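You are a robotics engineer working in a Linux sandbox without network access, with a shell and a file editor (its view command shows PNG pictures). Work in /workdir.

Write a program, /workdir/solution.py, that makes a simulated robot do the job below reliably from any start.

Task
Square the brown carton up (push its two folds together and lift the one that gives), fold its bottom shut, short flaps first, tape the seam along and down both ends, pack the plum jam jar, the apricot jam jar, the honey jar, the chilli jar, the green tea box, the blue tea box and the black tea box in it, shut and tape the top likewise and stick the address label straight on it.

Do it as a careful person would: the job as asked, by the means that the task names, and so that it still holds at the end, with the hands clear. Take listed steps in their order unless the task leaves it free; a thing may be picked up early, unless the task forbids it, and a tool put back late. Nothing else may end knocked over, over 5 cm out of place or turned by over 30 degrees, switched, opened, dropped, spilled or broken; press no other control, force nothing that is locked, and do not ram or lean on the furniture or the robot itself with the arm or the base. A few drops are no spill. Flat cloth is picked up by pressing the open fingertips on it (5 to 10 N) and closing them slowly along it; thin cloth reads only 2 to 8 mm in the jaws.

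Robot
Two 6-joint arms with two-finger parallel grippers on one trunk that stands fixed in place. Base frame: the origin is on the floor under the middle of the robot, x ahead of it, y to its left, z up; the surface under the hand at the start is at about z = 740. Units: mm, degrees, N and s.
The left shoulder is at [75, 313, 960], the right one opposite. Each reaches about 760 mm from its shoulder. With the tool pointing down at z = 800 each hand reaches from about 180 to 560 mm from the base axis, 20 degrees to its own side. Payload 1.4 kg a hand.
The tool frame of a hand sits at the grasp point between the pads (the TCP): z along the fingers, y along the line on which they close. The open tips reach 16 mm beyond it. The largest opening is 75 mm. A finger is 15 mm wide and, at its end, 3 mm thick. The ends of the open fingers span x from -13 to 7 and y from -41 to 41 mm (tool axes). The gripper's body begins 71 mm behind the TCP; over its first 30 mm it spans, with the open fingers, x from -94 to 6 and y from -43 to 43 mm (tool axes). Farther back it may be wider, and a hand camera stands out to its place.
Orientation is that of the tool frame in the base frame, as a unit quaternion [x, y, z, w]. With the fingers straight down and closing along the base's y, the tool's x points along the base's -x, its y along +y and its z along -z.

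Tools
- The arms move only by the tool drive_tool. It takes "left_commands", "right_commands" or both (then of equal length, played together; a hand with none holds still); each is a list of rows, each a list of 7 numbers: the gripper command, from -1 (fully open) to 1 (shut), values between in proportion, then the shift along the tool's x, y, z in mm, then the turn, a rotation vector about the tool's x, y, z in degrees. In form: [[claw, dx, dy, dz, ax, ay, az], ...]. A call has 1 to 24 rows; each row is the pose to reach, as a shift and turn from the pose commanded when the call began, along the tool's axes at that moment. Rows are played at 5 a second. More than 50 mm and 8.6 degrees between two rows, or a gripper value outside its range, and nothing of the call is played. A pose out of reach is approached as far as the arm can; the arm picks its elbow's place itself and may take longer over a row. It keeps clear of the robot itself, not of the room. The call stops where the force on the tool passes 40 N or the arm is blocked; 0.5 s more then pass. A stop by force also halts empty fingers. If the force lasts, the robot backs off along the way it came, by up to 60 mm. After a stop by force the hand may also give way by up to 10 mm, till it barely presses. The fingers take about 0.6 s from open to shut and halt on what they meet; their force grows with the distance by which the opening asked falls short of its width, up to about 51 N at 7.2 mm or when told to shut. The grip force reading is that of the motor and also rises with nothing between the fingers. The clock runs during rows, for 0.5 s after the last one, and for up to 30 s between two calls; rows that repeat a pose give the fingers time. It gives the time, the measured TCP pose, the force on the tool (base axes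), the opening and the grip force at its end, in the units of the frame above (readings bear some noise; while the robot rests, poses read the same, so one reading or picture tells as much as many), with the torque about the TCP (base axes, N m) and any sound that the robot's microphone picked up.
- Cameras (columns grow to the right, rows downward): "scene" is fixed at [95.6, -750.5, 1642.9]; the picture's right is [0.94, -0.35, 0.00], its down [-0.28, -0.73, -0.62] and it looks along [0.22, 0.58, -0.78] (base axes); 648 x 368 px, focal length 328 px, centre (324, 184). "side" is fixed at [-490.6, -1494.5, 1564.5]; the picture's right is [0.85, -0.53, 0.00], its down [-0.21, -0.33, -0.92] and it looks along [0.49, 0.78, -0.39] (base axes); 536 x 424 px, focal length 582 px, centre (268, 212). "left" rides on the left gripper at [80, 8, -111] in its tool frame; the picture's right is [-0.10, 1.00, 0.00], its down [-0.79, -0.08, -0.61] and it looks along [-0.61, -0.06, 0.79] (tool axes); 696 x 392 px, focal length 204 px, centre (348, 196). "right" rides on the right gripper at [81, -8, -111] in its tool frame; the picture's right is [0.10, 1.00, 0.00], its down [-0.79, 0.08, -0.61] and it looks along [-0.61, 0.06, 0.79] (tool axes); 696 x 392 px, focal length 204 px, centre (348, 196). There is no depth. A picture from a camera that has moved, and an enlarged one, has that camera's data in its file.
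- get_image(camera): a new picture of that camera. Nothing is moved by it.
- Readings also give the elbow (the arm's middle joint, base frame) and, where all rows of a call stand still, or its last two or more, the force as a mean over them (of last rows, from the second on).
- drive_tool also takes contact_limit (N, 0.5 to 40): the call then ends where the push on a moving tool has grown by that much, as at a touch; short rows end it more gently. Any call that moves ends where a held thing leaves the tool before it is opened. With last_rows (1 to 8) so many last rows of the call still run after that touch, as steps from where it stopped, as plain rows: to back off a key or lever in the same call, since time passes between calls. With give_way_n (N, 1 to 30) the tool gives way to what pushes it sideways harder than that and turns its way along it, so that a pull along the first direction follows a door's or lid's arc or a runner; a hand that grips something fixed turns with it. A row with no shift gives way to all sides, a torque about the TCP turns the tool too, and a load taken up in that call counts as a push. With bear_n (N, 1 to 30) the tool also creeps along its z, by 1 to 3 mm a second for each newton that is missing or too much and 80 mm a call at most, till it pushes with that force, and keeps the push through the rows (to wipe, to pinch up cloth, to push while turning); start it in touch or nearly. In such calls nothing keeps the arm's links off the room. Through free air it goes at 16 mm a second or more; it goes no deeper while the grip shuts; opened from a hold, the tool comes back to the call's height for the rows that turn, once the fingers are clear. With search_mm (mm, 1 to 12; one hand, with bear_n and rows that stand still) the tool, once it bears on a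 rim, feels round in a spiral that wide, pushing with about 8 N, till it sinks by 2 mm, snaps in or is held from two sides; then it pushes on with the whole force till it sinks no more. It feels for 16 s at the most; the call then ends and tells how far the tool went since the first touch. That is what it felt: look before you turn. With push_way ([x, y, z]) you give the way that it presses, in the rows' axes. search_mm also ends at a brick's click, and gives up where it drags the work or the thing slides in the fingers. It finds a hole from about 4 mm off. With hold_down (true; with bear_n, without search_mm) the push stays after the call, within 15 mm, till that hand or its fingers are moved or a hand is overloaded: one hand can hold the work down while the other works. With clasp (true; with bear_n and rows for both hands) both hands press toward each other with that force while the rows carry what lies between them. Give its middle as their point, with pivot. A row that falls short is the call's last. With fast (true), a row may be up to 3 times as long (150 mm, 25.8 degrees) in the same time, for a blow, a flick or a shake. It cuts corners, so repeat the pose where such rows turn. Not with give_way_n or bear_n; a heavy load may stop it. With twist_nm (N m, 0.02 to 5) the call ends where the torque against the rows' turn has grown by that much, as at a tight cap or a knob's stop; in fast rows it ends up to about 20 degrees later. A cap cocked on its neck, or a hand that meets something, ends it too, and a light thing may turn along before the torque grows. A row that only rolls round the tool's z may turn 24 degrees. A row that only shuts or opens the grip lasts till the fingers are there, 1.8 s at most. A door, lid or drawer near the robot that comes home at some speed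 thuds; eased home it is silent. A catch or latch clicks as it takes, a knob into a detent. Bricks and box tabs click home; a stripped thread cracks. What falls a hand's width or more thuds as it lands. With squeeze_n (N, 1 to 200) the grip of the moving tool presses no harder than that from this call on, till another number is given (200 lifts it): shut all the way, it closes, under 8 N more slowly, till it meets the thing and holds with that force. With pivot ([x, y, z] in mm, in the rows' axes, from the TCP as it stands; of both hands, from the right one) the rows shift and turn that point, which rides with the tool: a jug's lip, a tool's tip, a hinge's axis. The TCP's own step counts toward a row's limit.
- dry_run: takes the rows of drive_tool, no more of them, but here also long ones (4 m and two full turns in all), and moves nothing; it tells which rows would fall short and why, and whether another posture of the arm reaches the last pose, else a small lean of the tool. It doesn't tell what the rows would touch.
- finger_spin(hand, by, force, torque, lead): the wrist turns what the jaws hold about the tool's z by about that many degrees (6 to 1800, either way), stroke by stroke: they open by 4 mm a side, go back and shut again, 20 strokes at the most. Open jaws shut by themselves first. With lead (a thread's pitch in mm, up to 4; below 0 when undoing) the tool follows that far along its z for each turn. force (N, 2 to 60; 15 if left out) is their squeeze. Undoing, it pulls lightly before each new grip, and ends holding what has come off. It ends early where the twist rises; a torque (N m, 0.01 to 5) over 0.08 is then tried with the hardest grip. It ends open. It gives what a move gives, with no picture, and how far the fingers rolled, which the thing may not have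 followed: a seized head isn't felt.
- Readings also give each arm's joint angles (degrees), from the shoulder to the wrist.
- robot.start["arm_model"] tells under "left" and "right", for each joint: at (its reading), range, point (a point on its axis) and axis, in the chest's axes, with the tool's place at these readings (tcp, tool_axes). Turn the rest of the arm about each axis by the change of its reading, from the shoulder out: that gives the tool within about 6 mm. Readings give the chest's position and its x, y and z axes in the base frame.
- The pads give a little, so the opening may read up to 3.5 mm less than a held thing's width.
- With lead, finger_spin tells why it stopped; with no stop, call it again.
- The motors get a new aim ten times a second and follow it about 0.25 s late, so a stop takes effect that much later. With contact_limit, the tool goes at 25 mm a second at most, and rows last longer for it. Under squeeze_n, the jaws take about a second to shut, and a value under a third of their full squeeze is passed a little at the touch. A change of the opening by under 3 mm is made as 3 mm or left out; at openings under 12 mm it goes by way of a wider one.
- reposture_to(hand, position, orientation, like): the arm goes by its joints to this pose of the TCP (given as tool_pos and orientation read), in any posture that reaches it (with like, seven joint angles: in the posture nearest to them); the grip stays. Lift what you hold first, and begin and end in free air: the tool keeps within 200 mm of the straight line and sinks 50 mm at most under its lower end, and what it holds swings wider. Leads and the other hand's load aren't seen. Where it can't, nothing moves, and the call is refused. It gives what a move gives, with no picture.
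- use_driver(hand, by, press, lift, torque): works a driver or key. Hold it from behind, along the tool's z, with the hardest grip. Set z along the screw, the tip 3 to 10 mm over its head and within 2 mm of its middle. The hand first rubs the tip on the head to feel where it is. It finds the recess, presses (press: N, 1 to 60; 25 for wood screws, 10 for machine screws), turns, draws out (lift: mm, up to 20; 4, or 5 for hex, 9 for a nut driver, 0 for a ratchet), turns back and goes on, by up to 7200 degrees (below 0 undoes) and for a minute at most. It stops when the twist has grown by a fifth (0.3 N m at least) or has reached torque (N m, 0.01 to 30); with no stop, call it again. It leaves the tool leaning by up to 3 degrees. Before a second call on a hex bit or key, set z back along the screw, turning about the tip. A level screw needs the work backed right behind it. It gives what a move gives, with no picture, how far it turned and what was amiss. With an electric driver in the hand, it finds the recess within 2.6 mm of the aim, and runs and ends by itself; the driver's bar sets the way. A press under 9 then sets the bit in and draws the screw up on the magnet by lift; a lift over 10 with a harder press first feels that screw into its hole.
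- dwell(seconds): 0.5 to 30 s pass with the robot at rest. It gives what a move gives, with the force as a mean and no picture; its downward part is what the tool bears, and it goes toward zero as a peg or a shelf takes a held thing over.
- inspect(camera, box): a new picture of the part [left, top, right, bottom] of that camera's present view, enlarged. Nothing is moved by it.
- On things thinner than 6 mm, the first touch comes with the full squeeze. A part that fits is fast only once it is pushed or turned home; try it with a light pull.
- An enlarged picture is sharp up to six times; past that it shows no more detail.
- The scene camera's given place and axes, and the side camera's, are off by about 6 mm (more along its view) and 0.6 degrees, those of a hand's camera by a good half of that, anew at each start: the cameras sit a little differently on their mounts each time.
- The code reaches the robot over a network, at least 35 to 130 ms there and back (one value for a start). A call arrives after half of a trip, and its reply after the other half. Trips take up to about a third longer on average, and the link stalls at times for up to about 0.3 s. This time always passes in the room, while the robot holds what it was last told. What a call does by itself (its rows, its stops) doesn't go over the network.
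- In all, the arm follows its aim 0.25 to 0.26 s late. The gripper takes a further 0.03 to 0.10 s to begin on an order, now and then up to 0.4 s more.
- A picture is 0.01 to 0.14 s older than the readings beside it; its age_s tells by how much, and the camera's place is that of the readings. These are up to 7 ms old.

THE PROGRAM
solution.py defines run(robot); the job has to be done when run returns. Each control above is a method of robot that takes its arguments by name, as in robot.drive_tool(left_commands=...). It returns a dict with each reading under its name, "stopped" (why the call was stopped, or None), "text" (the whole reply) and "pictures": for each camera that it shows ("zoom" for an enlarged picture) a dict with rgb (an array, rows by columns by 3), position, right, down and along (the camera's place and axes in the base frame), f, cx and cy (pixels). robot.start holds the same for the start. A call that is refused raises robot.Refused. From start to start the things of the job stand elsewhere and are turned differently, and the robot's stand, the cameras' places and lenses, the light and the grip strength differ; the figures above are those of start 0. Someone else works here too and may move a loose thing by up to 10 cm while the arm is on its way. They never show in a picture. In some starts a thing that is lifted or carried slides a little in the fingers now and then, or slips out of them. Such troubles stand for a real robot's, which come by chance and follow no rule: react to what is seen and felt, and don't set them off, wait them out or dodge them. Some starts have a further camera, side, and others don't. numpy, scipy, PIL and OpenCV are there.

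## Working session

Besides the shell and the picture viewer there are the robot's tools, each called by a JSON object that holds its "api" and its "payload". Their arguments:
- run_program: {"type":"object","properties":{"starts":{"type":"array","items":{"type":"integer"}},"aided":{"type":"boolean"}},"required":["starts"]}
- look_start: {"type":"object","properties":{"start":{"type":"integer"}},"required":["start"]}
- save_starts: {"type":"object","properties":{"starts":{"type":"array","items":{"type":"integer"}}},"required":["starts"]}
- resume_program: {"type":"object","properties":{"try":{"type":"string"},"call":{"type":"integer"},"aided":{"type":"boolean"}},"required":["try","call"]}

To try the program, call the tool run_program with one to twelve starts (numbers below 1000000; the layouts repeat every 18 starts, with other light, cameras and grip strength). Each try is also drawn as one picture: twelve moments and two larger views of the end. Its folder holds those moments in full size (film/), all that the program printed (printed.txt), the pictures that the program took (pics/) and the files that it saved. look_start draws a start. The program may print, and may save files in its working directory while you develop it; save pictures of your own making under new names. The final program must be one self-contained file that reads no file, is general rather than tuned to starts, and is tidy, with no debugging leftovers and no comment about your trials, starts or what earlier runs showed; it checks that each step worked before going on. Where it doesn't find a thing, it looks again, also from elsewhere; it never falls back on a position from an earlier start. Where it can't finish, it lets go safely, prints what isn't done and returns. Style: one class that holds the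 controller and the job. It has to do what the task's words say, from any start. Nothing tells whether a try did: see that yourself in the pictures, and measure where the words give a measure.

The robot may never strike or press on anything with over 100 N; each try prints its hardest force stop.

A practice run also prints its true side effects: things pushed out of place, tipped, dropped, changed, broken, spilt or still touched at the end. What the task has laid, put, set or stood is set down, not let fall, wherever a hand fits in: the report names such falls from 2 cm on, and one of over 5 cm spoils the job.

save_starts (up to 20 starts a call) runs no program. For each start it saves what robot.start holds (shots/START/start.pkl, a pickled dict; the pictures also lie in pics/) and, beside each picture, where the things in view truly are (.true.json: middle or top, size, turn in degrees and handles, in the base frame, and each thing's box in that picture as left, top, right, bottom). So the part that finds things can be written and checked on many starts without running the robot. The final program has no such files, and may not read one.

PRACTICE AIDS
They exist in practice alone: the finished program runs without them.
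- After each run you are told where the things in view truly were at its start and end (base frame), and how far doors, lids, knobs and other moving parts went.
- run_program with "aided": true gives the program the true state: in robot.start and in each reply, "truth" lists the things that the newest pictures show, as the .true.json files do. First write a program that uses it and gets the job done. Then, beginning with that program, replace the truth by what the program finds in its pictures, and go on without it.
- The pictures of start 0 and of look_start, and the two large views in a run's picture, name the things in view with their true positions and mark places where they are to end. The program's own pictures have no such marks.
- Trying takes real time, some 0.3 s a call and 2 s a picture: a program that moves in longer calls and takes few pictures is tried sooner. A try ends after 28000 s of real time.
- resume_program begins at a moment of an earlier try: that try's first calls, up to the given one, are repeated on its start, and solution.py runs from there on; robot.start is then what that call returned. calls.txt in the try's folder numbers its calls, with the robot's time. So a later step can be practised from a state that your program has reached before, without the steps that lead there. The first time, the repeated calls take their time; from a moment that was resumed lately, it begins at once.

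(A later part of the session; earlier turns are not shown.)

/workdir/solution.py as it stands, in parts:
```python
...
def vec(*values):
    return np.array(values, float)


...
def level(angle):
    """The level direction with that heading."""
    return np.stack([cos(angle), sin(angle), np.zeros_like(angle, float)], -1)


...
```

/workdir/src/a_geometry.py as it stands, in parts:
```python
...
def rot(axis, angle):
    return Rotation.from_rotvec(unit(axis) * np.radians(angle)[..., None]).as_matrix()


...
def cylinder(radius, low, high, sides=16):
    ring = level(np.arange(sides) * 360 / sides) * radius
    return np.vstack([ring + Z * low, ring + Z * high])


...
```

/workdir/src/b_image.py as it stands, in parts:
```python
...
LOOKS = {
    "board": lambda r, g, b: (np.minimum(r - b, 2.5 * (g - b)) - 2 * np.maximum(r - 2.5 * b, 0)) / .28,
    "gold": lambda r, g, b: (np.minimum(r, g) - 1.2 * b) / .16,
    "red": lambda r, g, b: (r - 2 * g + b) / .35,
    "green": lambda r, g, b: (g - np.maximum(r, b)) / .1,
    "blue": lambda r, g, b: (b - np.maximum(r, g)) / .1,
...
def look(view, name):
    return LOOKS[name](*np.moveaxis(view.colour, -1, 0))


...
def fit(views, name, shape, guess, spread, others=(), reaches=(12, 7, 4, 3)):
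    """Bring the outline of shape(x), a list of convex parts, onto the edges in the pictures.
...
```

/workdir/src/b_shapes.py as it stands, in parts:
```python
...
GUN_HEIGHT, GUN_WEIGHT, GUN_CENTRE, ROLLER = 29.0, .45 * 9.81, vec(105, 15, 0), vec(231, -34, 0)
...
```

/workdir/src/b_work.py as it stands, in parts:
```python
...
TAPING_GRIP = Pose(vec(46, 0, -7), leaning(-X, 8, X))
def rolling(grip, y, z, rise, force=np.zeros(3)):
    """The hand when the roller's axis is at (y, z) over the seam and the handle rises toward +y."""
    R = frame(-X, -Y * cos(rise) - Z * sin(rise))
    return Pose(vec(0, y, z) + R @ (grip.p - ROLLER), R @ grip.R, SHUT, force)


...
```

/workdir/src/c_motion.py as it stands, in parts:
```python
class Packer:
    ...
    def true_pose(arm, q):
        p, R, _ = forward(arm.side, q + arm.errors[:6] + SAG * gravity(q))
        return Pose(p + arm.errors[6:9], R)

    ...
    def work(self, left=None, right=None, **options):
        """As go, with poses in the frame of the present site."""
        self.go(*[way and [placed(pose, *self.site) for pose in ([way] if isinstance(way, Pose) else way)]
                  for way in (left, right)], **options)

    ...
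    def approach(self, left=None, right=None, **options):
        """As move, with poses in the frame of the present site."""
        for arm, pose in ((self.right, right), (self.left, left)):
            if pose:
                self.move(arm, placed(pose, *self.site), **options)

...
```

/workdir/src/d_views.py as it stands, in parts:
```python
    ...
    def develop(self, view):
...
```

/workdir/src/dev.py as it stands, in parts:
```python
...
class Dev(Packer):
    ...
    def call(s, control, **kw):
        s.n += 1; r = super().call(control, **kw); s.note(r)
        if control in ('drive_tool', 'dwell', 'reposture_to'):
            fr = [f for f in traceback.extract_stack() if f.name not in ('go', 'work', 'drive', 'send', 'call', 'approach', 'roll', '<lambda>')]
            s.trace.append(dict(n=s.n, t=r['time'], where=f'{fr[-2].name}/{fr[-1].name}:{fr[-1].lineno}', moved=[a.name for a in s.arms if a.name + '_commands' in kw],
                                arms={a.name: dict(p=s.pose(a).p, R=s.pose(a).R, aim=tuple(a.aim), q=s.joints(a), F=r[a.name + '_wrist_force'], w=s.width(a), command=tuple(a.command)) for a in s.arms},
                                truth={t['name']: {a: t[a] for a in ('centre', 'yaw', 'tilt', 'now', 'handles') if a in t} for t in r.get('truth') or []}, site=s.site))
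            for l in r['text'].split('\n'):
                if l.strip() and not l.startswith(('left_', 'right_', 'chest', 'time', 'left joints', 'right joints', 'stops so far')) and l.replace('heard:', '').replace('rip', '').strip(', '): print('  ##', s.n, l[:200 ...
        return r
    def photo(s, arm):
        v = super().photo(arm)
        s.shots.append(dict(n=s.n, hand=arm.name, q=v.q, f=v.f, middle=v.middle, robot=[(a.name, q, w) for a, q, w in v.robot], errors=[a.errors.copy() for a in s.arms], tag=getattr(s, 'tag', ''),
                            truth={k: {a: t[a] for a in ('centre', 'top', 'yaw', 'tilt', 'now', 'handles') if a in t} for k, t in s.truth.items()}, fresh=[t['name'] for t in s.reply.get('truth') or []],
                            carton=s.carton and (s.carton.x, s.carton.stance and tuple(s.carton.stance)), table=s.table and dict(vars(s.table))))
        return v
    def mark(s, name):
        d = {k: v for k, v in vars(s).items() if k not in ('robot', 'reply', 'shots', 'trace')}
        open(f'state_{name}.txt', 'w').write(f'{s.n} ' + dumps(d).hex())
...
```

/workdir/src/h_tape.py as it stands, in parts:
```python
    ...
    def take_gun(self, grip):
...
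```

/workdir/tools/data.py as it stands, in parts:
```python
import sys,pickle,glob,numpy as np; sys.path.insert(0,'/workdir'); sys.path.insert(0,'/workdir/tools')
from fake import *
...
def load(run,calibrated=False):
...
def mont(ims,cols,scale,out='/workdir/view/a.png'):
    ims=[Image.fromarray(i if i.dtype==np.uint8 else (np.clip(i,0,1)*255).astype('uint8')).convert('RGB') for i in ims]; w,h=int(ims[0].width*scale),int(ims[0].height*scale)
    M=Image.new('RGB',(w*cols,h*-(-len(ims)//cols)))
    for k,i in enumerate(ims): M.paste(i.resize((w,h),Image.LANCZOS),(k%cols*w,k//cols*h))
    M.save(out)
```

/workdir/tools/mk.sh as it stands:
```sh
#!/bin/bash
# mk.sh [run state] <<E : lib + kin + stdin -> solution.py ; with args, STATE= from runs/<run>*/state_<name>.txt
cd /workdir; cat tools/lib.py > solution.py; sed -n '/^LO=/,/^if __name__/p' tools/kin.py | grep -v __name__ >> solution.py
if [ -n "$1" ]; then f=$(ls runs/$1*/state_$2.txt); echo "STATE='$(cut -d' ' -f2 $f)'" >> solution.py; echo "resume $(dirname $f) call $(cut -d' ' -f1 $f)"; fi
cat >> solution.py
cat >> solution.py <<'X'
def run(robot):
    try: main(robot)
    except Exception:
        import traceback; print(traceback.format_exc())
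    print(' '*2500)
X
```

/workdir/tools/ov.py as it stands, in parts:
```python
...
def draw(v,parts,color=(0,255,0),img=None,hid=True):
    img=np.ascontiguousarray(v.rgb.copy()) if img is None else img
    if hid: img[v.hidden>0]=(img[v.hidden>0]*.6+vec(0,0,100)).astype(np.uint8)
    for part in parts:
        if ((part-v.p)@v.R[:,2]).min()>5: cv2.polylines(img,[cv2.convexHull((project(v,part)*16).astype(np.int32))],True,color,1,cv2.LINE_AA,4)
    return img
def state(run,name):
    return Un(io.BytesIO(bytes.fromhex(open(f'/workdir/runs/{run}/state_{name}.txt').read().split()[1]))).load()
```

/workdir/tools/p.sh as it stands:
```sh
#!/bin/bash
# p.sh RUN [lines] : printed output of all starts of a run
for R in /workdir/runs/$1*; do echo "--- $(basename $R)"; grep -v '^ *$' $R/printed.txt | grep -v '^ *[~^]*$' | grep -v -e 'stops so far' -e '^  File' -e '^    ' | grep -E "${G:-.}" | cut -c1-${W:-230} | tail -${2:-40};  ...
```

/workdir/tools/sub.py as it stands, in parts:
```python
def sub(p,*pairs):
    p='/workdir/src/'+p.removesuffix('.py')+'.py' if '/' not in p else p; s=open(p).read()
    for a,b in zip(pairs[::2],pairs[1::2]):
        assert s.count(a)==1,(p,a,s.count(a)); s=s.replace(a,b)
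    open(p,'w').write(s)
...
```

```bash
cd /workdir; cat tools/tr.py tools/tp.py tools/ov.py tools/sub.py; ls runs/071_start49 runs/071_start49/film; cat src/mk.sh
```

```text
"""tr.py RUN n0 n1 [thing words]"""
import sys,pickle,glob,numpy as np
from scipy.spatial.transform import Rotation
np.set_printoptions(precision=0,suppress=True,linewidth=200)
D=pickle.load(open(glob.glob(f'/workdir/runs/{sys.argv[1]}*/shots.pkl')[0],'rb')); I=lambda v:str(np.round(v).astype(int).tolist()).replace(' ','')
for e in D['trace']:
    if int(sys.argv[2])<=e['n']<=int(sys.argv[3]):
        o=f"{e['n']} {e['where'].split('/')[-1]}"
        for h in e['moved']:
            a=e['arms'][h]; o+=f" {h[0]}{I(a['p'])} e{I(a['p']-a['aim'][0])} r{np.linalg.norm(Rotation.from_matrix(a['R']@a['aim'][1].T).as_rotvec(degrees=True)):.0f} F{I(a['F'])} w{a['w']:.0f}"
        for w in sys.argv[4:]:
            if w=='q': o+=''.join(' q'+I(e['arms'][h]['q']) for h in e['moved'])
            for k,t in e['truth'].items():
                if w!='q' and (k.endswith(w) or k.startswith(w)) : o+=f" |{w[:9]} "+(f"{t['now']:.0f}" if 'flap' in k else I(t['centre'])+(f" {t['yaw']:.0f}/{t['tilt']}" if 'yaw' in t else f" {t['now']:.0f}"))
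        print(o)
"""tp.py RUN [which] : tape stroke trace, roller in the true carton frame"""
import sys,pickle,glob; sys.path.insert(0,'/workdir')
from solution import *
I=lambda v:str(np.round(v).astype(int).tolist()).replace(' ','')
f=glob.glob(f'/workdir/runs/{sys.argv[1]}*/shots.pkl')[0]; D=pickle.load(open(f,'rb')); T={}; P=(ROLLER-TAPING_GRIP.p)@TAPING_GRIP.R
for e in D['trace']:
    T.update(e['truth']); w=e['where']
    if '/tape:' in w and e['site'] is not None and e['site'][1]==float(sys.argv[2] if len(sys.argv)>2 else 187) and 'right' in e['moved']:
        x,h=e['site']; R=rot(Z,x[2]); L=lambda p:(vec(*p)-(x[0],x[1],TABLE+h))@R; a=e['arms']['right']
        o=f"{e['n']} aim{I(L(a['aim'][0]+a['aim'][1]@P)[1:])} roll{I(L(a['p']+a['R']@P))} F{I(vec(*a['F'])@R)} w{a['w']:.1f}"
        g=e['truth'].get('red tape gun')
        if g and 'handles' in g: o+=f" hdl{I((vec(*g['handles'][0])-a['p'])@a['R'])} c{I((vec(*g['centre'])-a['p'])@a['R'])}"
        end='bottom' if h>150 else 'top'
        c=e['truth'].get('brown carton'); o+=f" | fw{I(L(c['centre'])[:2])} y{wrap(c['yaw']+90-x[2],180):.0f} t{c['tilt']}" if c else ''
        o+=' '+' '.join(f"{T[f'brown carton {k} {end} flap']['now']:.0f}" for k in('front','back')); print(o)
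from data import *
def draw(v,parts,color=(0,255,0),img=None,hid=True):
    img=np.ascontiguousarray(v.rgb.copy()) if img is None else img
    if hid: img[v.hidden>0]=(img[v.hidden>0]*.6+vec(0,0,100)).astype(np.uint8)
    for part in parts:
        if ((part-v.p)@v.R[:,2]).min()>5: cv2.polylines(img,[cv2.convexHull((project(v,part)*16).astype(np.int32))],True,color,1,cv2.LINE_AA,4)
    return img
def state(run,name):
    return Un(io.BytesIO(bytes.fromhex(open(f'/workdir/runs/{run}/state_{name}.txt').read().split()[1]))).load()
def sub(p,*pairs):
    p='/workdir/src/'+p.removesuffix('.py')+'.py' if '/' not in p else p; s=open(p).read()
    for a,b in zip(pairs[::2],pairs[1::2]):
        assert s.count(a)==1,(p,a,s.count(a)); s=s.replace(a,b)
    open(p,'w').write(s)
def between(p,a,b,new):
    p='/workdir/src/'+p.removesuffix('.py')+'.py' if '/' not in p else p; s=open(p).read(); assert s.count(a)==1,(a,s.count(a)); i=s.index(a); j=s.index(b,i) if b else len(s)
    open(p,'w').write(s[:i]+new+s[j:])
runs/071_start49:
calls.txt
film
film.png
pics
printed.txt
shots.pkl
solution.py
state_fail.txt
state_s1.txt
state_s10.txt
state_s2.txt
state_s3.txt
state_s4.txt
state_s5.txt
state_s6.txt
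state_s7.txt
state_s8.txt
state_s9.txt

runs/071_start49/film:
00_0s.png
01_39s.png
02_74s.png
03_118s.png
04_176s.png
05_254s.png
06_443s.png
07_616s.png
08_807s.png
09_948s.png
10_1110s.png
11_1267s.png
#!/bin/bash
# mk.sh final | mk.sh MAINFILE [run state]
cd /workdir; cat src/[a-k]_*.py > solution.py
if [ "$1" = final ]; then cat src/z_run.py >> solution.py; exit; fi
cat src/dev.py >> solution.py
if [ -n "$2" ]; then f=$(ls runs/$2*/state_$3.txt); echo "STATE='$(cut -d' ' -f2 $f)'" >> solution.py; echo "resume $(dirname $f) call $(cut -d' ' -f1 $f)"; fi
cat $1 >> solution.py
```

```bash
cd /workdir; for s in 49; do echo "== $s bottom"; python3 tools/tp.py 071_start$s; echo "== $s top"; python3 tools/tp.py 071_start$s 102.5; done; grep -n "heard" runs/071_start49/printed.txt | head; tail -5 runs/071_start49/calls.txt | cut -c1-200
```

```text
== 49 bottom
256 aim[-150,-46] roll[-2,-143,-49] F[2,-3,-4] w21.9 hdl[-42,9,-27] c[49,-7,-5] | fw[-95,7] y1 t90 90 90
259 aim[-130,-10] roll[-1,-131,-18] F[0,-7,-7] w21.9 hdl[-43,8,-27] c[48,-11,-6] | fw[-95,7] y1 t90 90 90
260 aim[-130,-5] roll[0,-135,-12] F[-1,-3,-7] w21.9 hdl[-41,9,-27] c[50,-9,-5] | fw[-95,7] y1 t90 90 90
261 aim[-130,0] roll[0,-135,-8] F[-1,-2,-6] w21.9 hdl[-42,9,-27] c[49,-9,-6] | fw[-95,7] y1 t90 90 90
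262 aim[-130,5] roll[0,-135,-3] F[0,-3,-5] w21.9 hdl[-42,9,-27] c[49,-9,-6] | fw[-95,7] y1 t90 90 90
263 aim[-130,10] roll[0,-135,3] F[0,-3,-5] w21.9 hdl[-42,9,-27] c[49,-9,-5] | fw[-95,7] y1 t90 90 90
264 aim[-130,15] roll[1,-127,14] F[0,-2,-5] w21.9 hdl[-41,9,-27] c[50,-8,-6] | fw[-95,7] y1 t90 90 90
265 aim[-130,20] roll[0,-119,18] F[-1,-1,-3] w21.9 hdl[-41,9,-27] c[50,-8,-6] | fw[-95,7] y1 t90 90 90
266 aim[-130,25] roll[-5,-102,19] F[-1,1,-6] w21.9 hdl[-40,10,-26] c[51,-8,-5] | fw[-95,7] y1 t90 90 90
267 aim[-110,14] roll[0,-109,16] F[0,-2,3] w21.9 hdl[-43,11,-27] c[47,-7,-6] | fw[-95,7] y1 t90 90 90
268 aim[-15,14] roll[2,-38,15] F[1,-3,4] w21.9 hdl[-46,10,-29] c[44,-7,-6] | fw[-95,7] y1 t90 90 90
271 aim[108,14] roll[0,73,16] F[0,-1,5] w21.9 hdl[-50,11,-31] c[42,-7,-9] | fw[-95,7] y1 t90 90 90
272 aim[108,14] roll[-1,103,16] F[0,0,4] w21.9 hdl[-51,11,-32] c[41,-7,-10] | fw[-95,7] y1 t90 90 90
273 aim[134,-10] roll[1,137,-9] F[0,0,-2] w21.9 hdl[-51,14,-32] c[40,-5,-10] | fw[-95,7] y1 t90 90 90
274 aim[131,-46] roll[-5,120,-43] F[-1,5,-2] w21.9 hdl[-53,14,-33] c[38,-4,-11] | fw[-94,-6] y3 t90 90 90
275 aim[131,-46] roll[2,125,-41] F[0,3,-5] w21.9 hdl[-47,15,-32] c[43,-2,-10] | fw[-94,-6] y3 t90 90 90
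276 aim[180,-50] roll[-3,180,-52] F[-1,-2,-5] w21.9 hdl[-46,13,-31] c[45,-4,-10] | fw[-94,-6] y3 t90 90 90
277 aim[-170,50] roll[-2,-88,47] F[-2,3,-6] w21.9 hdl[-42,11,-28] c[49,-5,-7] | fw[-94,-6] y3 t90 90 90
278 aim[-170,50] roll[-1,-167,51] F[-1,4,-6] w21.9 hdl[-42,11,-27] c[49,-5,-6] | fw[-94,-6] y3 t90 90 90
== 49 top
586 aim[-150,-46] roll[-2,-144,-45] F[0,0,-3] w21.9 hdl[-45,9,-27] c[47,-7,-5] | fw[-94,7] y-0 t90 90 90
588 aim[-130,-10] roll[0,-131,-16] F[1,-8,-7] w21.9 hdl[-45,7,-27] c[46,-12,-5] | fw[-94,7] y-0 t90 90 90
589 aim[-130,-5] roll[1,-134,-11] F[0,-4,-6] w21.9 hdl[-44,8,-27] c[47,-10,-6] | fw[-94,7] y-0 t90 90 90
590 aim[-130,0] roll[0,-134,-6] F[0,-3,-6] w21.9 hdl[-44,8,-27] c[47,-10,-5] | fw[-94,7] y-0 t90 90 90
591 aim[-130,5] roll[1,-134,-1] F[0,-3,-6] w21.9 hdl[-44,8,-27] c[47,-10,-6] | fw[-94,7] y-0 t90 90 90
592 aim[-130,10] roll[2,-128,10] F[-1,-1,-4] w21.9 hdl[-44,8,-28] c[46,-9,-6] | fw[-94,7] y-0 t90 90 90
593 aim[-130,15] roll[3,-123,14] F[0,-2,-4] w21.9 hdl[-44,9,-27] c[46,-8,-5] | fw[-94,7] y-0 t90 90 90
594 aim[-130,20] roll[-2,-107,17] F[1,0,-4] w21.9 hdl[-43,9,-27] c[48,-7,-5] | fw[-94,7] y-0 t90 90 90
595 aim[-110,14] roll[0,-109,15] F[1,-2,3] w21.9 hdl[-46,10,-28] c[45,-7,-5] | fw[-94,7] y-0 t90 90 90
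596 aim[-15,14] roll[1,-36,13] F[2,-3,4] w21.9 hdl[-48,10,-30] c[42,-8,-6] | fw[-94,7] y-0 t90 90 90
599 aim[108,14] roll[-5,65,14] F[-1,-1,5] w21.9 hdl[-50,10,-31] c[40,-8,-8] | fw[-94,7] y-0 t90 90 90
600 aim[108,14] roll[-4,102,14] F[-1,-2,3] w21.9 hdl[-51,10,-32] c[39,-8,-10] | fw[-94,7] y-0 t90 90 90
601 aim[134,-10] roll[0,135,-9] F[1,1,-2] w21.9 hdl[-52,13,-33] c[39,-5,-9] | fw[-94,7] y-0 t90 90 90
602 aim[131,-46] roll[0,128,-45] F[0,6,-1] w21.9 hdl[-54,13,-34] c[37,-3,-10] | fw[-94,7] y-0 t90 90 90
603 aim[131,-46] roll[5,134,-42] F[1,4,-5] w21.9 hdl[-49,14,-31] c[42,-2,-9] | fw[-93,6] y-0 t90 90 90
604 aim[180,-50] roll[3,180,-48] F[-2,-2,-3] w21.9 hdl[-47,13,-32] c[44,-5,-9] | fw[-93,6] y-0 t90 90 90
605 aim[-170,50] roll[-2,-89,49] F[-3,2,-4] w21.9 hdl[-45,10,-29] c[46,-7,-7] | fw[-93,6] y-0 t90 90 90
606 aim[-170,50] roll[0,-168,53] F[-2,3,-5] w21.9 hdl[-45,10,-27] c[46,-6,-6] | fw[-93,6] y-0 t90 90 90
23:  ## 271 heard: snap, rip
24:  ## 275 heard: snap
616 1259.2 s drive_tool
617 1262.4 s drive_tool
618 1262.5 s get_image
619 1266.0 s drive_tool
620 1267.3 s drive_tool
```

View /workdir/runs/071_start49/film/11_1267s.png

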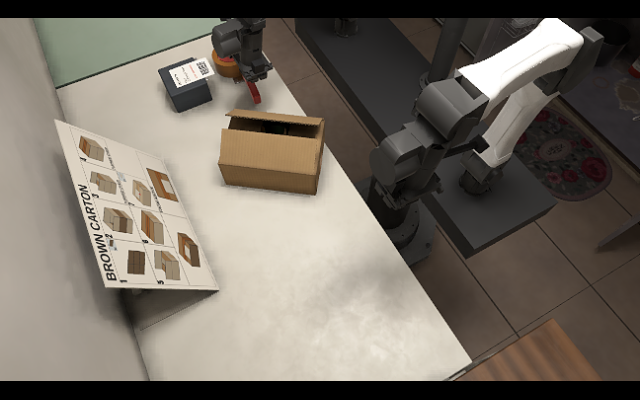

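```bash
cd /workdir
cat > /tmp/a.py <<'E'
import pickle,glob,sys
sys.path.insert(0,'/workdir')
from solution import *
D=pickle.load(open('/workdir/runs/071_start49/shots.pkl','rb'))
for k,t in D['truth'].items():
    if 'gun' in k or 'label' in k or 'tape' in k or k=='brown carton': print(k,t)
print(list(D['truth']))
for e in D['trace']:
    if e['n'] in (586,596,602): print(e['truth'].get('red tape gun'))
E
python3 /tmp/a.py; ls runs | tail -30 | tr '\n' ' '; tools/p.sh 071_start51 8; tools/p.sh 071_start52 30
```

```text
address label {'name': 'address label', 'centre': [513.0, -405.0, 815.0], 'size': [76.0, 114.0, 0.0], 'yaw': -90.0, 'tilt': 0, 'foot_top_z': [814.0, 816.0]}
red tape gun {'name': 'red tape gun', 'centre': [377.0, -409.0, 769.0], 'size': [307.0, 125.0, 58.0], 'yaw': -97.0, 'tilt': 0, 'foot_top_z': [740.0, 798.0], 'handles': [[371.0, -314.0, 769.0]]}
label feeder {'name': 'label feeder', 'centre': [539.0, -405.0, 777.0], 'size': [120.0, 118.0, 75.0], 'yaw': -90.0, 'tilt': 0, 'foot_top_z': [740.0, 815.0]}
brown carton {'name': 'brown carton', 'centre': [368.0, -121.0, 792.0], 'size': [240.0, 101.0, 4.0], 'yaw': 143.0, 'tilt': 90, 'foot_top_z': [742.0, 843.0]}
['plum jam jar', 'brown carton inside', 'apricot jam jar', 'honey jar', 'chilli jar', 'green tea box', 'blue tea box', 'black tea box', 'address label', 'brown carton back bottom flap', 'brown carton left bottom flap', 'brown carton right bottom flap', 'brown carton front bottom flap', 'brown carton left wall', 'brown carton back wall', 'brown carton right wall', 'red tape gun', 'brown carton left top flap', 'label feeder', 'brown carton front top flap', 'brown carton back top flap', 'brown carton', 'brown carton right top flap', 'yellow t-shirt', 'carton leaflet', 'washing basket']
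{'centre': [584.0, -172.0, 933.0], 'yaw': 97.0, 'tilt': 95, 'handles': [[572.0, -174.0, 1028.0]]}
{'centre': [469.0, -86.0, 1005.0], 'yaw': -3.0, 'tilt': 97, 'handles': [[436.0, -75.0, 1093.0]]}
{'centre': [248.0, 75.0, 922.0], 'yaw': -28.0, 'tilt': 94, 'handles': [[175.0, 115.0, 969.0]]}
061_start15 063_start18 063_start19 063_start20 063_start21 063_start22 063_start23 064_start38 064_start51 065_start38 065_start51 066_start38 066_start39 066_start51 067_start42 067_start43 067_start44 067_start45 068_start43 068_start46 069_start44 070_start44 071_start43 071_start47 071_start48 071_start49 071_start50 071_start51 071_start52 071_start53 --- 071_start51
== folding the bottom: n=231 t=509 shots=49
  [233|50] tape gun [ 344 -416   41] d=[-1  0 -1] s=0.80 true [347.0, -419.0, 769.0] 41.0
  [281|52] carton [370 -47  48  -2  89  88  87  91] d=[-44  11  -9] s=0.73 true [376. -48. 876.] yaw 48 wall 90 bb53 fb53 lb88 rb88 bt0 ft1 lt0 rt0
== taping the bottom: n=281 t=623 shots=52
Traceback (most recent call last):
RuntimeError: the carton is not to be seen
[324] FAIL t=722 l p=[ 294.9  321.3 1020.1] e=[-0.1  1.3  0.1] r=[ 0.  -0.3  0. ] F=[ 1.8 -1.   1.3] w=0.0 q=[ -4 -10 104  71  90  -1]
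[324] FAIL t=722 r p=[ 295.2 -320.5 1021.2] e=[ 0.2 -0.5  1.2] r=[-0.3 -0.4  0.2] F=[ 1.1 -0.4  1.5] w=0.0 q=[ -3  -5 100  76  91  -7]
--- 071_start52
[141] trouble t=307 r p=[ 420.  -170.6  763.9] e=[-5.7 -0.3 -0.6] r=[-0.   1.2  0.4] F=[ 0.1 -1.9 -1.2] w=0.0 q=[ 20  30 122   3  91  -1]
  [165|49] carton [394  61  18] d=[-1 24 -2] s=0.81 true [390.  54. 747.] yaw 17 wall 2 bb0 fb0 lb0 rb0 bt0 ft0 lt0 rt0
Trying again: the carton is not where it was.
[165] trouble t=358 l p=[ 293.8  319.  1020.4] e=[-1.2 -1.   0.4] r=[-0.1  0.   0.2] F=[ 1.2 -0.2  1.1] w=0.0 q=[-4 -4 98 78 87 -2]
[165] trouble t=358 r p=[ 292.8 -318.5 1020.1] e=[-2.2  1.5  0.1] r=[0.4 0.2 0.1] F=[2.4 0.6 0.8] w=0.0 q=[ -5  -9 102  76  91  -6]
  [175|50] gold [281 369   4] d=[-5 -1  0] s=0.80 chilli e=[-6.  4.] z=771
  [190|51] gold [314 580 120] d=[-6  0  0] s=0.86 chilli e=[-9.  9.] z=771
  [207|57] carton [394  62  18] d=[0 1 0] s=0.73 true [390.  54. 747.] yaw 17 wall 2 bb0 fb0 lb0 rb0 bt0 ft0 lt0 rt0
Trying again: the carton doesn't open.
[217] trouble t=455 l p=[298.4 262.4 754.7] e=[-5.   3.7  5.6] r=[-0.3  1.5  1.3] F=[-3.5 12.7 13.7] w=0.0 q=[-13  30 136  15  56  10]
[217] trouble t=455 r p=[ 413.3 -145.1  763. ] e=[-5.1  1.1 -1.4] r=[0.3 1.  0.4] F=[ 1.2 -2.6  0.2] w=0.0 q=[ 25  31 121   3  93   5]
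  [241|63] carton [387  67  15] d=[-7  6 -3] s=0.84 true [382.  60. 747.] yaw 14 wall 2 bb1 fb0 lb0 rb0 bt0 ft0 lt0 rt0
  [263|65] carton [412  35  16   4   0  -1  -1   1] d=[15  3  1] s=0.82 true [404.  30. 828.] yaw 15 wall 94 bb0 fb0 lb0 rb0 bt0 ft0 lt0 rt0
== squaring the carton up: n=263 t=584 shots=65
  [277|67] carton [454 -56   0  -8  -1  -2  -6   2] d=[-1 -1  0] s=0.92 true [448. -62. 828.] yaw -0 wall 82 bb0 fb0 lb0 rb0 bt0 ft0 lt0 rt0
  [292|69] carton [414 -55  15  -7   0   0  -1   3] d=[-1  0  5] s=0.88 true [407. -62. 876.] yaw 14 wall 83 bb0 fb0 lb0 rb0 bt0 ft0 lt0 rt0
== standing it bottom up: n=292 t=648 shots=69
  [312|71] carton [417 -54  10   2  -1   0  -1   3] d=[2 1 0] s=0.90 true [408. -60. 876.] yaw 9 wall 92 bb0 fb0 lb1 rb0 bt0 ft0 lt0 rt0
  [328|73] carton [416 -57  10   0  70  64  -1   3] d=[-1 -2  0] s=0.78 true [408. -62. 876.] yaw 9 wall 90 bb0 fb0 lb73 rb69 bt0 ft0 lt0 rt0
  [369|75] carton [421 -55  56   1  90  91  92  90] d=[-4 10  2] s=0.73 true [416. -62. 876.] yaw 55 wall 90 bb90 fb90 lb90 rb90 bt0 ft0 lt0 rt0
== folding the bottom: n=369 t=830 shots=75
  [372|76] tape gun [ 259 -331  -91] d=[ 0 -1 -1] s=0.77 true [258.0, -331.0, 769.0] -92.0
  ## 400 heard: snap
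  [420|78] carton [424 -64  56   1  90  90  91  86] d=[ 4 -9  0] s=0.86 true [416. -70. 876.] yaw 55 wall 91 bb53 fb53 lb88 rb88 bt0 ft2 lt0 rt0
== taping the bottom: n=420 t=960 shots=78
  [434|80] carton [454 -48  91   0   1   1  -6  -1] d=[6 2 1] s=0.81 true [446. -56. 864.] yaw 39 wall 90 bb51 fb52 lb87 rb87 bt-1 ft1 lt0 rt0
Traceback (most recent call last):
RuntimeError: the carton is not to be seen
[476] FAIL t=1089 l p=[ 293.   320.9 1020.1] e=[-2.   0.9  0.1] r=[0.2 0.3 0.4] F=[1.2 0.4 0.7] w=0.0 q=[-5 -4 98 79 88 -2]
[476] FAIL t=1089 r p=[ 290.2 -320.4 1020.3] e=[-4.8 -0.4  0.3] r=[-0.4  0.8 -0.2] F=[ 1.6 -0.5  1. ] w=0.0 q=[ -4  -9 102  77  92  -6]
```

```bash
cd /workdir; cat > /tmp/a.py <<'E'
import pickle,glob,sys
sys.path.insert(0,'/workdir')
from solution import *
for f in sorted(glob.glob('/workdir/runs/0[67]*/shots.pkl')):
    D=pickle.load(open(f,'rb')); T={}; out={}
    for e in D.get('trace',[]):
        T.update(e['truth']); w=e['where']; g=e['truth'].get('red tape gun')
        if '/tape:' in w and e['site'] is not None and 'right' in e['moved'] and g and 'handles' in g and 'brown carton back wall' in T:
            a,b=vec(*T['brown carton']['centre']),vec(*T['brown carton back wall']['centre']); u=level(e['site'][0][2]); m=(a+b)/2
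            u=level(T['brown carton']['yaw']+90); u*=np.sign(u@level(e['site'][0][2]))
            h,c=(vec(*g['handles'][0])-m)@u,(vec(*g['centre'])-m)@u
            out.setdefault(e['site'][1],[]).append(f"{h+(c-h)*231/88.5:.0f}")
    for k,v in out.items(): print(f.split('/')[3],k,' '.join(v))
E
python3 /tmp/a.py
```

```text
070_start44 187 -4 -5 -7 -7 -5 -4 -5 -5 -3 -4 -4 1 -3 -1 -3 -7 -8
071_start43 187 2 3 3 4 6 7 3 2 3 1 8 2 5 2 2 5
071_start48 187 17 14 14 14 17 17 14 9 11 10 13 13 16 7 16 18
071_start49 187 13 11 12 12 11 12 14 11 9 13 16 15 14 18 13 17 15 3 2
071_start49 102.5 17 17 16 16 16 19 22 18 20 20 10 9 16 17 19 18 14 17
071_start51 187 14 14 15 15 16 17 17 17 17 17 20 19 24 18 23 18 18 16
071_start52 187 16 17 16 16 18 21 21 19 16 20 11 19 16 19 15 20 19
```

```bash
cd /workdir
cat > /tmp/e.py <<'E'
import sys; sys.path.insert(0,'/workdir/tools')
from sub import *
sub('dev',"site=s.site))","site=s.site, heard=[l for l in r['text'].split('\\n') if l.startswith('heard')]))")
E
python3 /tmp/e.py
cat > /tmp/x.py <<'E'
def main(d):
    arm=d.right; gun=d.gun
    d.take_gun(TAPING_GRIP); d.photo(arm)
    d.site=(d.carton.x,187)
    d.approach(right=rolling(gun.grip,-200,50,85),step=20); d.photo(arm); d.photo(d.left)
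    d.work(right=rolling(gun.grip,-175,20,92),settle=1); d.photo(arm); d.photo(d.left)
    d.mark('pre')
E
src/mk.sh /tmp/x.py 071_start51 s4; cat tools/data.py
```

```text
resume runs/071_start51 call 231
import sys,pickle,glob,numpy as np; sys.path.insert(0,'/workdir'); sys.path.insert(0,'/workdir/tools')
from fake import *
from PIL import Image
def load(run,calibrated=False):
    D=pickle.load(open(f'/workdir/runs/{run}/shots.pkl','rb')); files=[f for f in sorted(glob.glob(f'/workdir/runs/{run}/pics/*.png')) if '/000_' not in f]
    files=files[-len(D['shots']):]
    d=Dev(Fake(int(run.split('start')[1])%18)); d.truth=D['truth']
    for a,c in zip(d.arms,D['camera']): a.camera=Pose(*c)
    V=[]
    for s,f in zip(D['shots'],files):
        if calibrated:
            for a,e in zip(d.arms,s['errors']): a.errors=e
        v=SimpleNamespace(arm=getattr(d,s['hand']),q=s['q'],f=s['f'],middle=s['middle'],rgb=np.asarray(Image.open(f).convert('RGB')),robot=[(getattr(d,n),q,w) for n,q,w in s['robot']],tag=s['tag'],s=s,file=f)
        V.append(d.develop(d.aim_camera(v)))
    return d,V
def mont(ims,cols,scale,out='/workdir/view/a.png'):
    ims=[Image.fromarray(i if i.dtype==np.uint8 else (np.clip(i,0,1)*255).astype('uint8')).convert('RGB') for i in ims]; w,h=int(ims[0].width*scale),int(ims[0].height*scale)
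    M=Image.new('RGB',(w*cols,h*-(-len(ims)//cols)))
    for k,i in enumerate(ims): M.paste(i.resize((w,h),Image.LANCZOS),(k%cols*w,k//cols*h))
    M.save(out)
```

{"api": "resume_program", "payload": {"try": "071_start51", "call": 231, "aided": true}}

```text
start 51: the program ran to its end; ended at 532 s after 18 calls; force stops 0; side effects: parcel back bottom is still touched; parcel front bottom is still touched; parcel gun is still touched; parcel gun does not stay where it was left; picture: runs/072_start51/film.png
truly, at the start (base frame, mm): plum jam jar middle [343.0, 237.0, 771.0], turned -158.0 degrees; brown carton inside top [418.0, 70.0, 828.0], turned -90.0 degrees; apricot jam jar middle [340.0, 377.0, 771.0], turned 73.0 degrees; honey jar middle [478.0, 342.0, 771.0], turned -95.0 degrees; chilli jar middle [429.0, 412.0, 771.0], turned 163.0 degrees; green tea box middle [541.0, 331.0, 774.0], turned 80.0 degrees; blue tea box middle [631.0, 294.0, 774.0], turned 121.0 degrees; black tea box middle [644.0, 83.0, 774.0], turned -38.0 degrees; address label middle [513.0, -455.0, 815.0], turned -90.0 degrees; red tape gun middle [477.0, -312.0, 769.0], turned 0.0 degrees; label feeder middle [539.0, -455.0, 777.0], turned -90.0 degrees; brown carton left bottom flap middle [373.0, 105.0, 749.0], turned to 0.0 degrees (shut 90.0, open 0.0); brown carton left wall middle [463.0, 105.0, 749.0], turned to 2.0 degrees (shut 90.0, open 0.0); brown carton right bottom flap middle [373.0, -135.0, 745.0], turned to -0.0 degrees (shut 90.0, open 0.0); brown carton front bottom flap middle [369.0, 70.0, 742.0], turned to 0.0 degrees (shut 90.0, open 0.0); brown carton back bottom flap middle [369.0, -100.0, 752.0], turned to 0.0 degrees (shut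 90.0, open 0.0)
truly, at the end (base frame, mm): brown carton middle [374.0, -130.0, 876.0], turned -33.0 degrees; plum jam jar middle [343.0, 237.0, 771.0], turned -158.0 degrees; brown carton inside top [421.0, -57.0, 921.0], turned -33.0 degrees; apricot jam jar middle [340.0, 377.0, 771.0], turned 73.0 degrees; honey jar middle [478.0, 342.0, 771.0], turned -95.0 degrees; chilli jar middle [429.0, 412.0, 771.0], turned 163.0 degrees; green tea box middle [541.0, 331.0, 774.0], turned 80.0 degrees; blue tea box middle [631.0, 294.0, 774.0], turned 121.0 degrees; black tea box middle [523.0, 438.0, 774.0], turned -41.0 degrees; address label middle [513.0, -455.0, 815.0], turned -90.0 degrees; brown carton left bottom flap middle [357.0, -16.0, 923.0], turned to 90.0 degrees (shut 90.0, open 0.0); red tape gun middle [613.0, -182.0, 1089.0], turned 73.0 degrees; brown carton front bottom flap middle [397.0, -94.0, 927.0], turned to 90.3 degrees (shut 90.0, open 0.0); brown carton back bottom flap middle [450.0, -24.0, 927.0], turned to 90.3 degrees (shut 90.0, open 0.0); brown carton left wall middle [322.0, 9.0, 876.0], turned to 88.2 degrees (shut 90.0, open 0.0); brown carton back wall middle [473.0, 13.0, 876.0], turned to 91.8 degrees (shut 90.0, open 0.0)
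truly, parts that move: brown carton left bottom flap turns from 90 (shut) to 0 (open) degrees: 0 at the start, 0 to 125.3 on the way, 90 at the end; brown carton left wall turns from 90 (shut) to 0 (open) degrees: 2 at the start, 2 to 135 on the way, 88.2 at the end; brown carton right bottom flap turns from 90 (shut) to 0 (open) degrees: -0 at the start, -0.3 to 122.7 on the way, 90 at the end; brown carton front bottom flap turns from 90 (shut) to 0 (open) degrees: 0 at the start, 0 to 90.3 on the way, 90.3 at the end; brown carton back bottom flap turns from 90 (shut) to 0 (open) degrees: 0 at the start, -1.3 to 90.3 on the way, 90.3 at the end; brown carton right wall turns from 90 (shut) to 0 (open) degrees: 2 at the start, 2 to 135 on the way, 88.1 at the end; brown carton back wall turns from 90 (shut) to 0 (open) degrees: 178 at the start, 45 to 178 on the way, 91.8 at the end; brown carton back top flap turns from 90 (shut) to 0 (open) degrees: 0 at the start, 0 to 0 on the way, 0 at the end
```

```bash
cd /workdir; ls runs/072_start51/pics; cat tools/mont.py | head -20; python3 tools/mont.py view/a.png 2 1 $(ls runs/072_start51/pics/*.png | grep -v /000_ | tail -5)
```

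```text
274_right.json
274_right.png
276_right.json
276_right.png
284_right.json
284_right.png
288_right.json
288_right.png
289_left.json
289_left.png
292_right.json
292_right.png
293_left.json
293_left.png
import sys
from PIL import Image, ImageDraw
def mont(files,out,cols=3,scale=1.0,labels=None):
    ims=[Image.open(f).convert('RGB') if isinstance(f,str) else f for f in files]
    w=max(i.width for i in ims);h=max(i.height for i in ims)
    w=int(w*scale);h=int(h*scale)
    rows=(len(ims)+cols-1)//cols
    M=Image.new('RGB',(w*cols,h*rows))
    d=ImageDraw.Draw(M)
    for k,i in enumerate(ims):
        s=min(w/i.width,h/i.height)
        M.paste(i.resize((int(i.width*s),int(i.height*s)),Image.LANCZOS),((k%cols)*w,(k//cols)*h))
        lab=labels[k] if labels else (files[k][-34:] if isinstance(files[k],str) else str(k))
        d.text(((k%cols)*w+3,(k//cols)*h+3),lab,fill=(255,255,0))
    M.save(out)
if __name__=='__main__':
    mont(sys.argv[4:],sys.argv[1],int(sys.argv[2]),float(sys.argv[3]))
```

View /workdir/view/a.png

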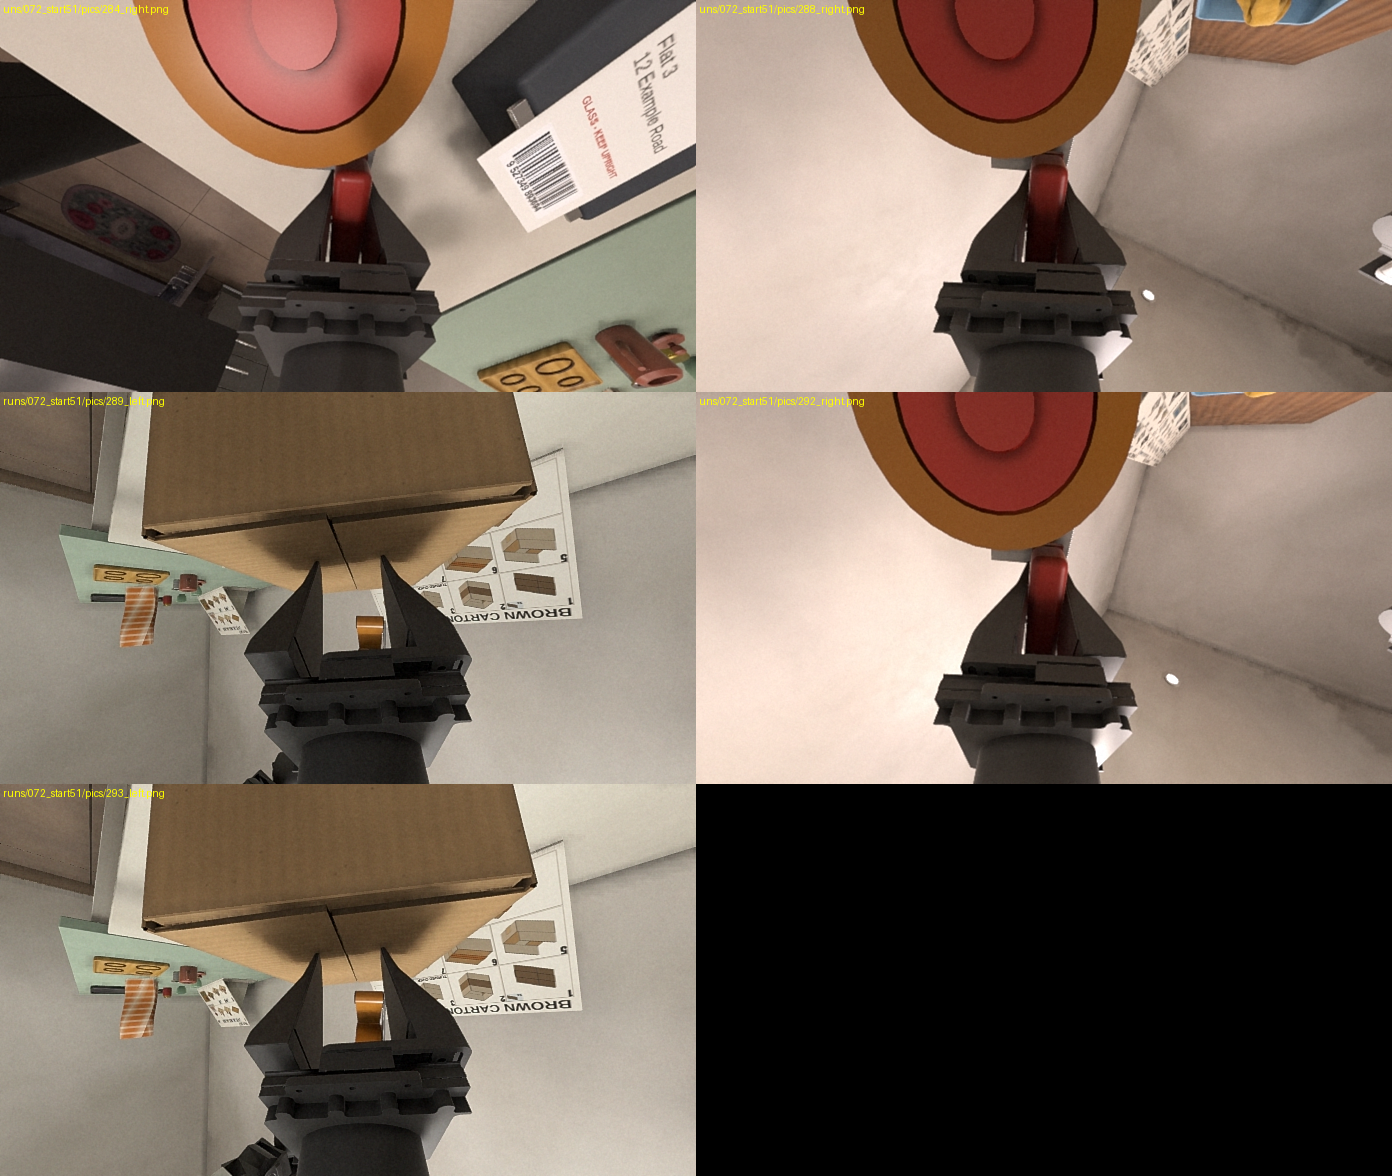

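```bash
cd /workdir; cat > /tmp/g.py <<'E'
import sys; sys.path.insert(0,'/workdir/tools')
from ov import *
d,V=load('072_start51',True); S=state('072_start51','pre')
for a,b in zip(d.arms,(S['left'],S['right'])): a.casts=b.casts
V=[d.develop(v) for v in V]
LOOKS['tape']=lambda r,g,b:(r-2.2*b)/(r+.1)/.45
D=pickle.load(open('runs/072_start51/shots.pkl','rb'))
ims=[]
for v in V[-4:]:
    print(v.arm.name, v.colour[140,240].round(2), v.colour[240,370].round(2), v.colour[80,300].round(2),v.colour[100,100].round(2))
ROLL=[cylinder(54,-23,25,32)+(126,28,0),cylinder(12,-24,24)+ROLLER]
for vr,vl in (V[-4:-2],V[-2:]):
    hand=d.true_pose(d.right,vr.q)
    def gunpose(x):
        R=hand.R@Rotation.from_rotvec(x[3:],degrees=True).as_matrix()@TAPING_GRIP.R.T
        return hand.p+hand.R@x[:3]-R@TAPING_GRIP.p,R
    def shape(x):
        p,R=gunpose(x); return [p+part@R.T for part in ROLL]
    x0=S['site'][0]; u=level(x0[2])
    for name,views in (('r',[vr]),('rl',[vr,vl])):
        r=fit(views,'tape',shape,np.zeros(6),(5,3,5,2,7,2),(),(22,14,8,4,3))
        p,R=gunpose(r.x); print(name,r.x,r.errors,r.matched,r.seen,'roller',(p+R@ROLLER-(*x0[:2],927))@rot(Z,x0[2]))
    t=vr.s['truth']; g=t['red tape gun']; m=(vec(*t['brown carton']['centre'])+t['brown carton back wall']['centre'])/2
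    h,c=(vec(*g['handles'][0])-m)@u,(vec(*g['centre'])-m)@u; print('true',h+(c-h)*231/88.5,m,x0)
    ims+=[draw(vr,shape(r.x)),draw(vl,shape(r.x))]
ims[2:]=[look(vr,'tape'),look(vl,'tape')]
mont(ims,2,1)
E
python3 /tmp/g.py
```

```text
right [0.9 0.9 0.9] [0.1 0.1 0.1] [0.5 0.2 0.2] [0.8 0.8 0.8]
left [0.8 0.6 0.5] [0.9 0.6 0.3] [0.5 0.4 0.3] [0.6 0.6 0.6]
right [0.9 0.9 0.9] [0.1 0.1 0.1] [0.5 0.2 0.2] [0.8 0.8 0.8]
left [0.7 0.6 0.5] [0.3 0.2 0.1] [0.5 0.4 0.3] [0.6 0.6 0.6]
r [ 1.8  1.1  3.2 -0.4 -3.9  0.5] [0.5 1.4 2.1 1.1 1.8 1. ] [90.] [94.] roller [  14.9 -193.9   55. ]
rl [ 1.9  1.3  3.7 -0.6 -3.3  0.3] [0.5 1.2 1.6 0.8 0.9 0.9] [90. 13.] [94. 18.] roller [  13.5 -194.2   54.6]
true 14.996223334347476 [423. -58. 876.] [414.5 -57.9  56.6  -0.8  90.4  89.1  84.5  94.5]
r [ 1.7  1.1  3.2 -0.2 -4.   0.5] [0.6 1.4 2.1 1.2 1.7 1. ] [92.] [94.] roller [  17.3 -174.2   24.1]
rl [ 1.8  1.2  3.8 -0.7 -3.2  0.4] [0.5 1.2 1.6 0.8 0.9 0.9] [91.  9.] [94. 22.] roller [  15.  -174.2   23.7]
true 18.32644680134598 [423.5 -58.5 876. ] [414.5 -57.9  56.6  -0.8  90.4  89.1  84.5  94.5]
```

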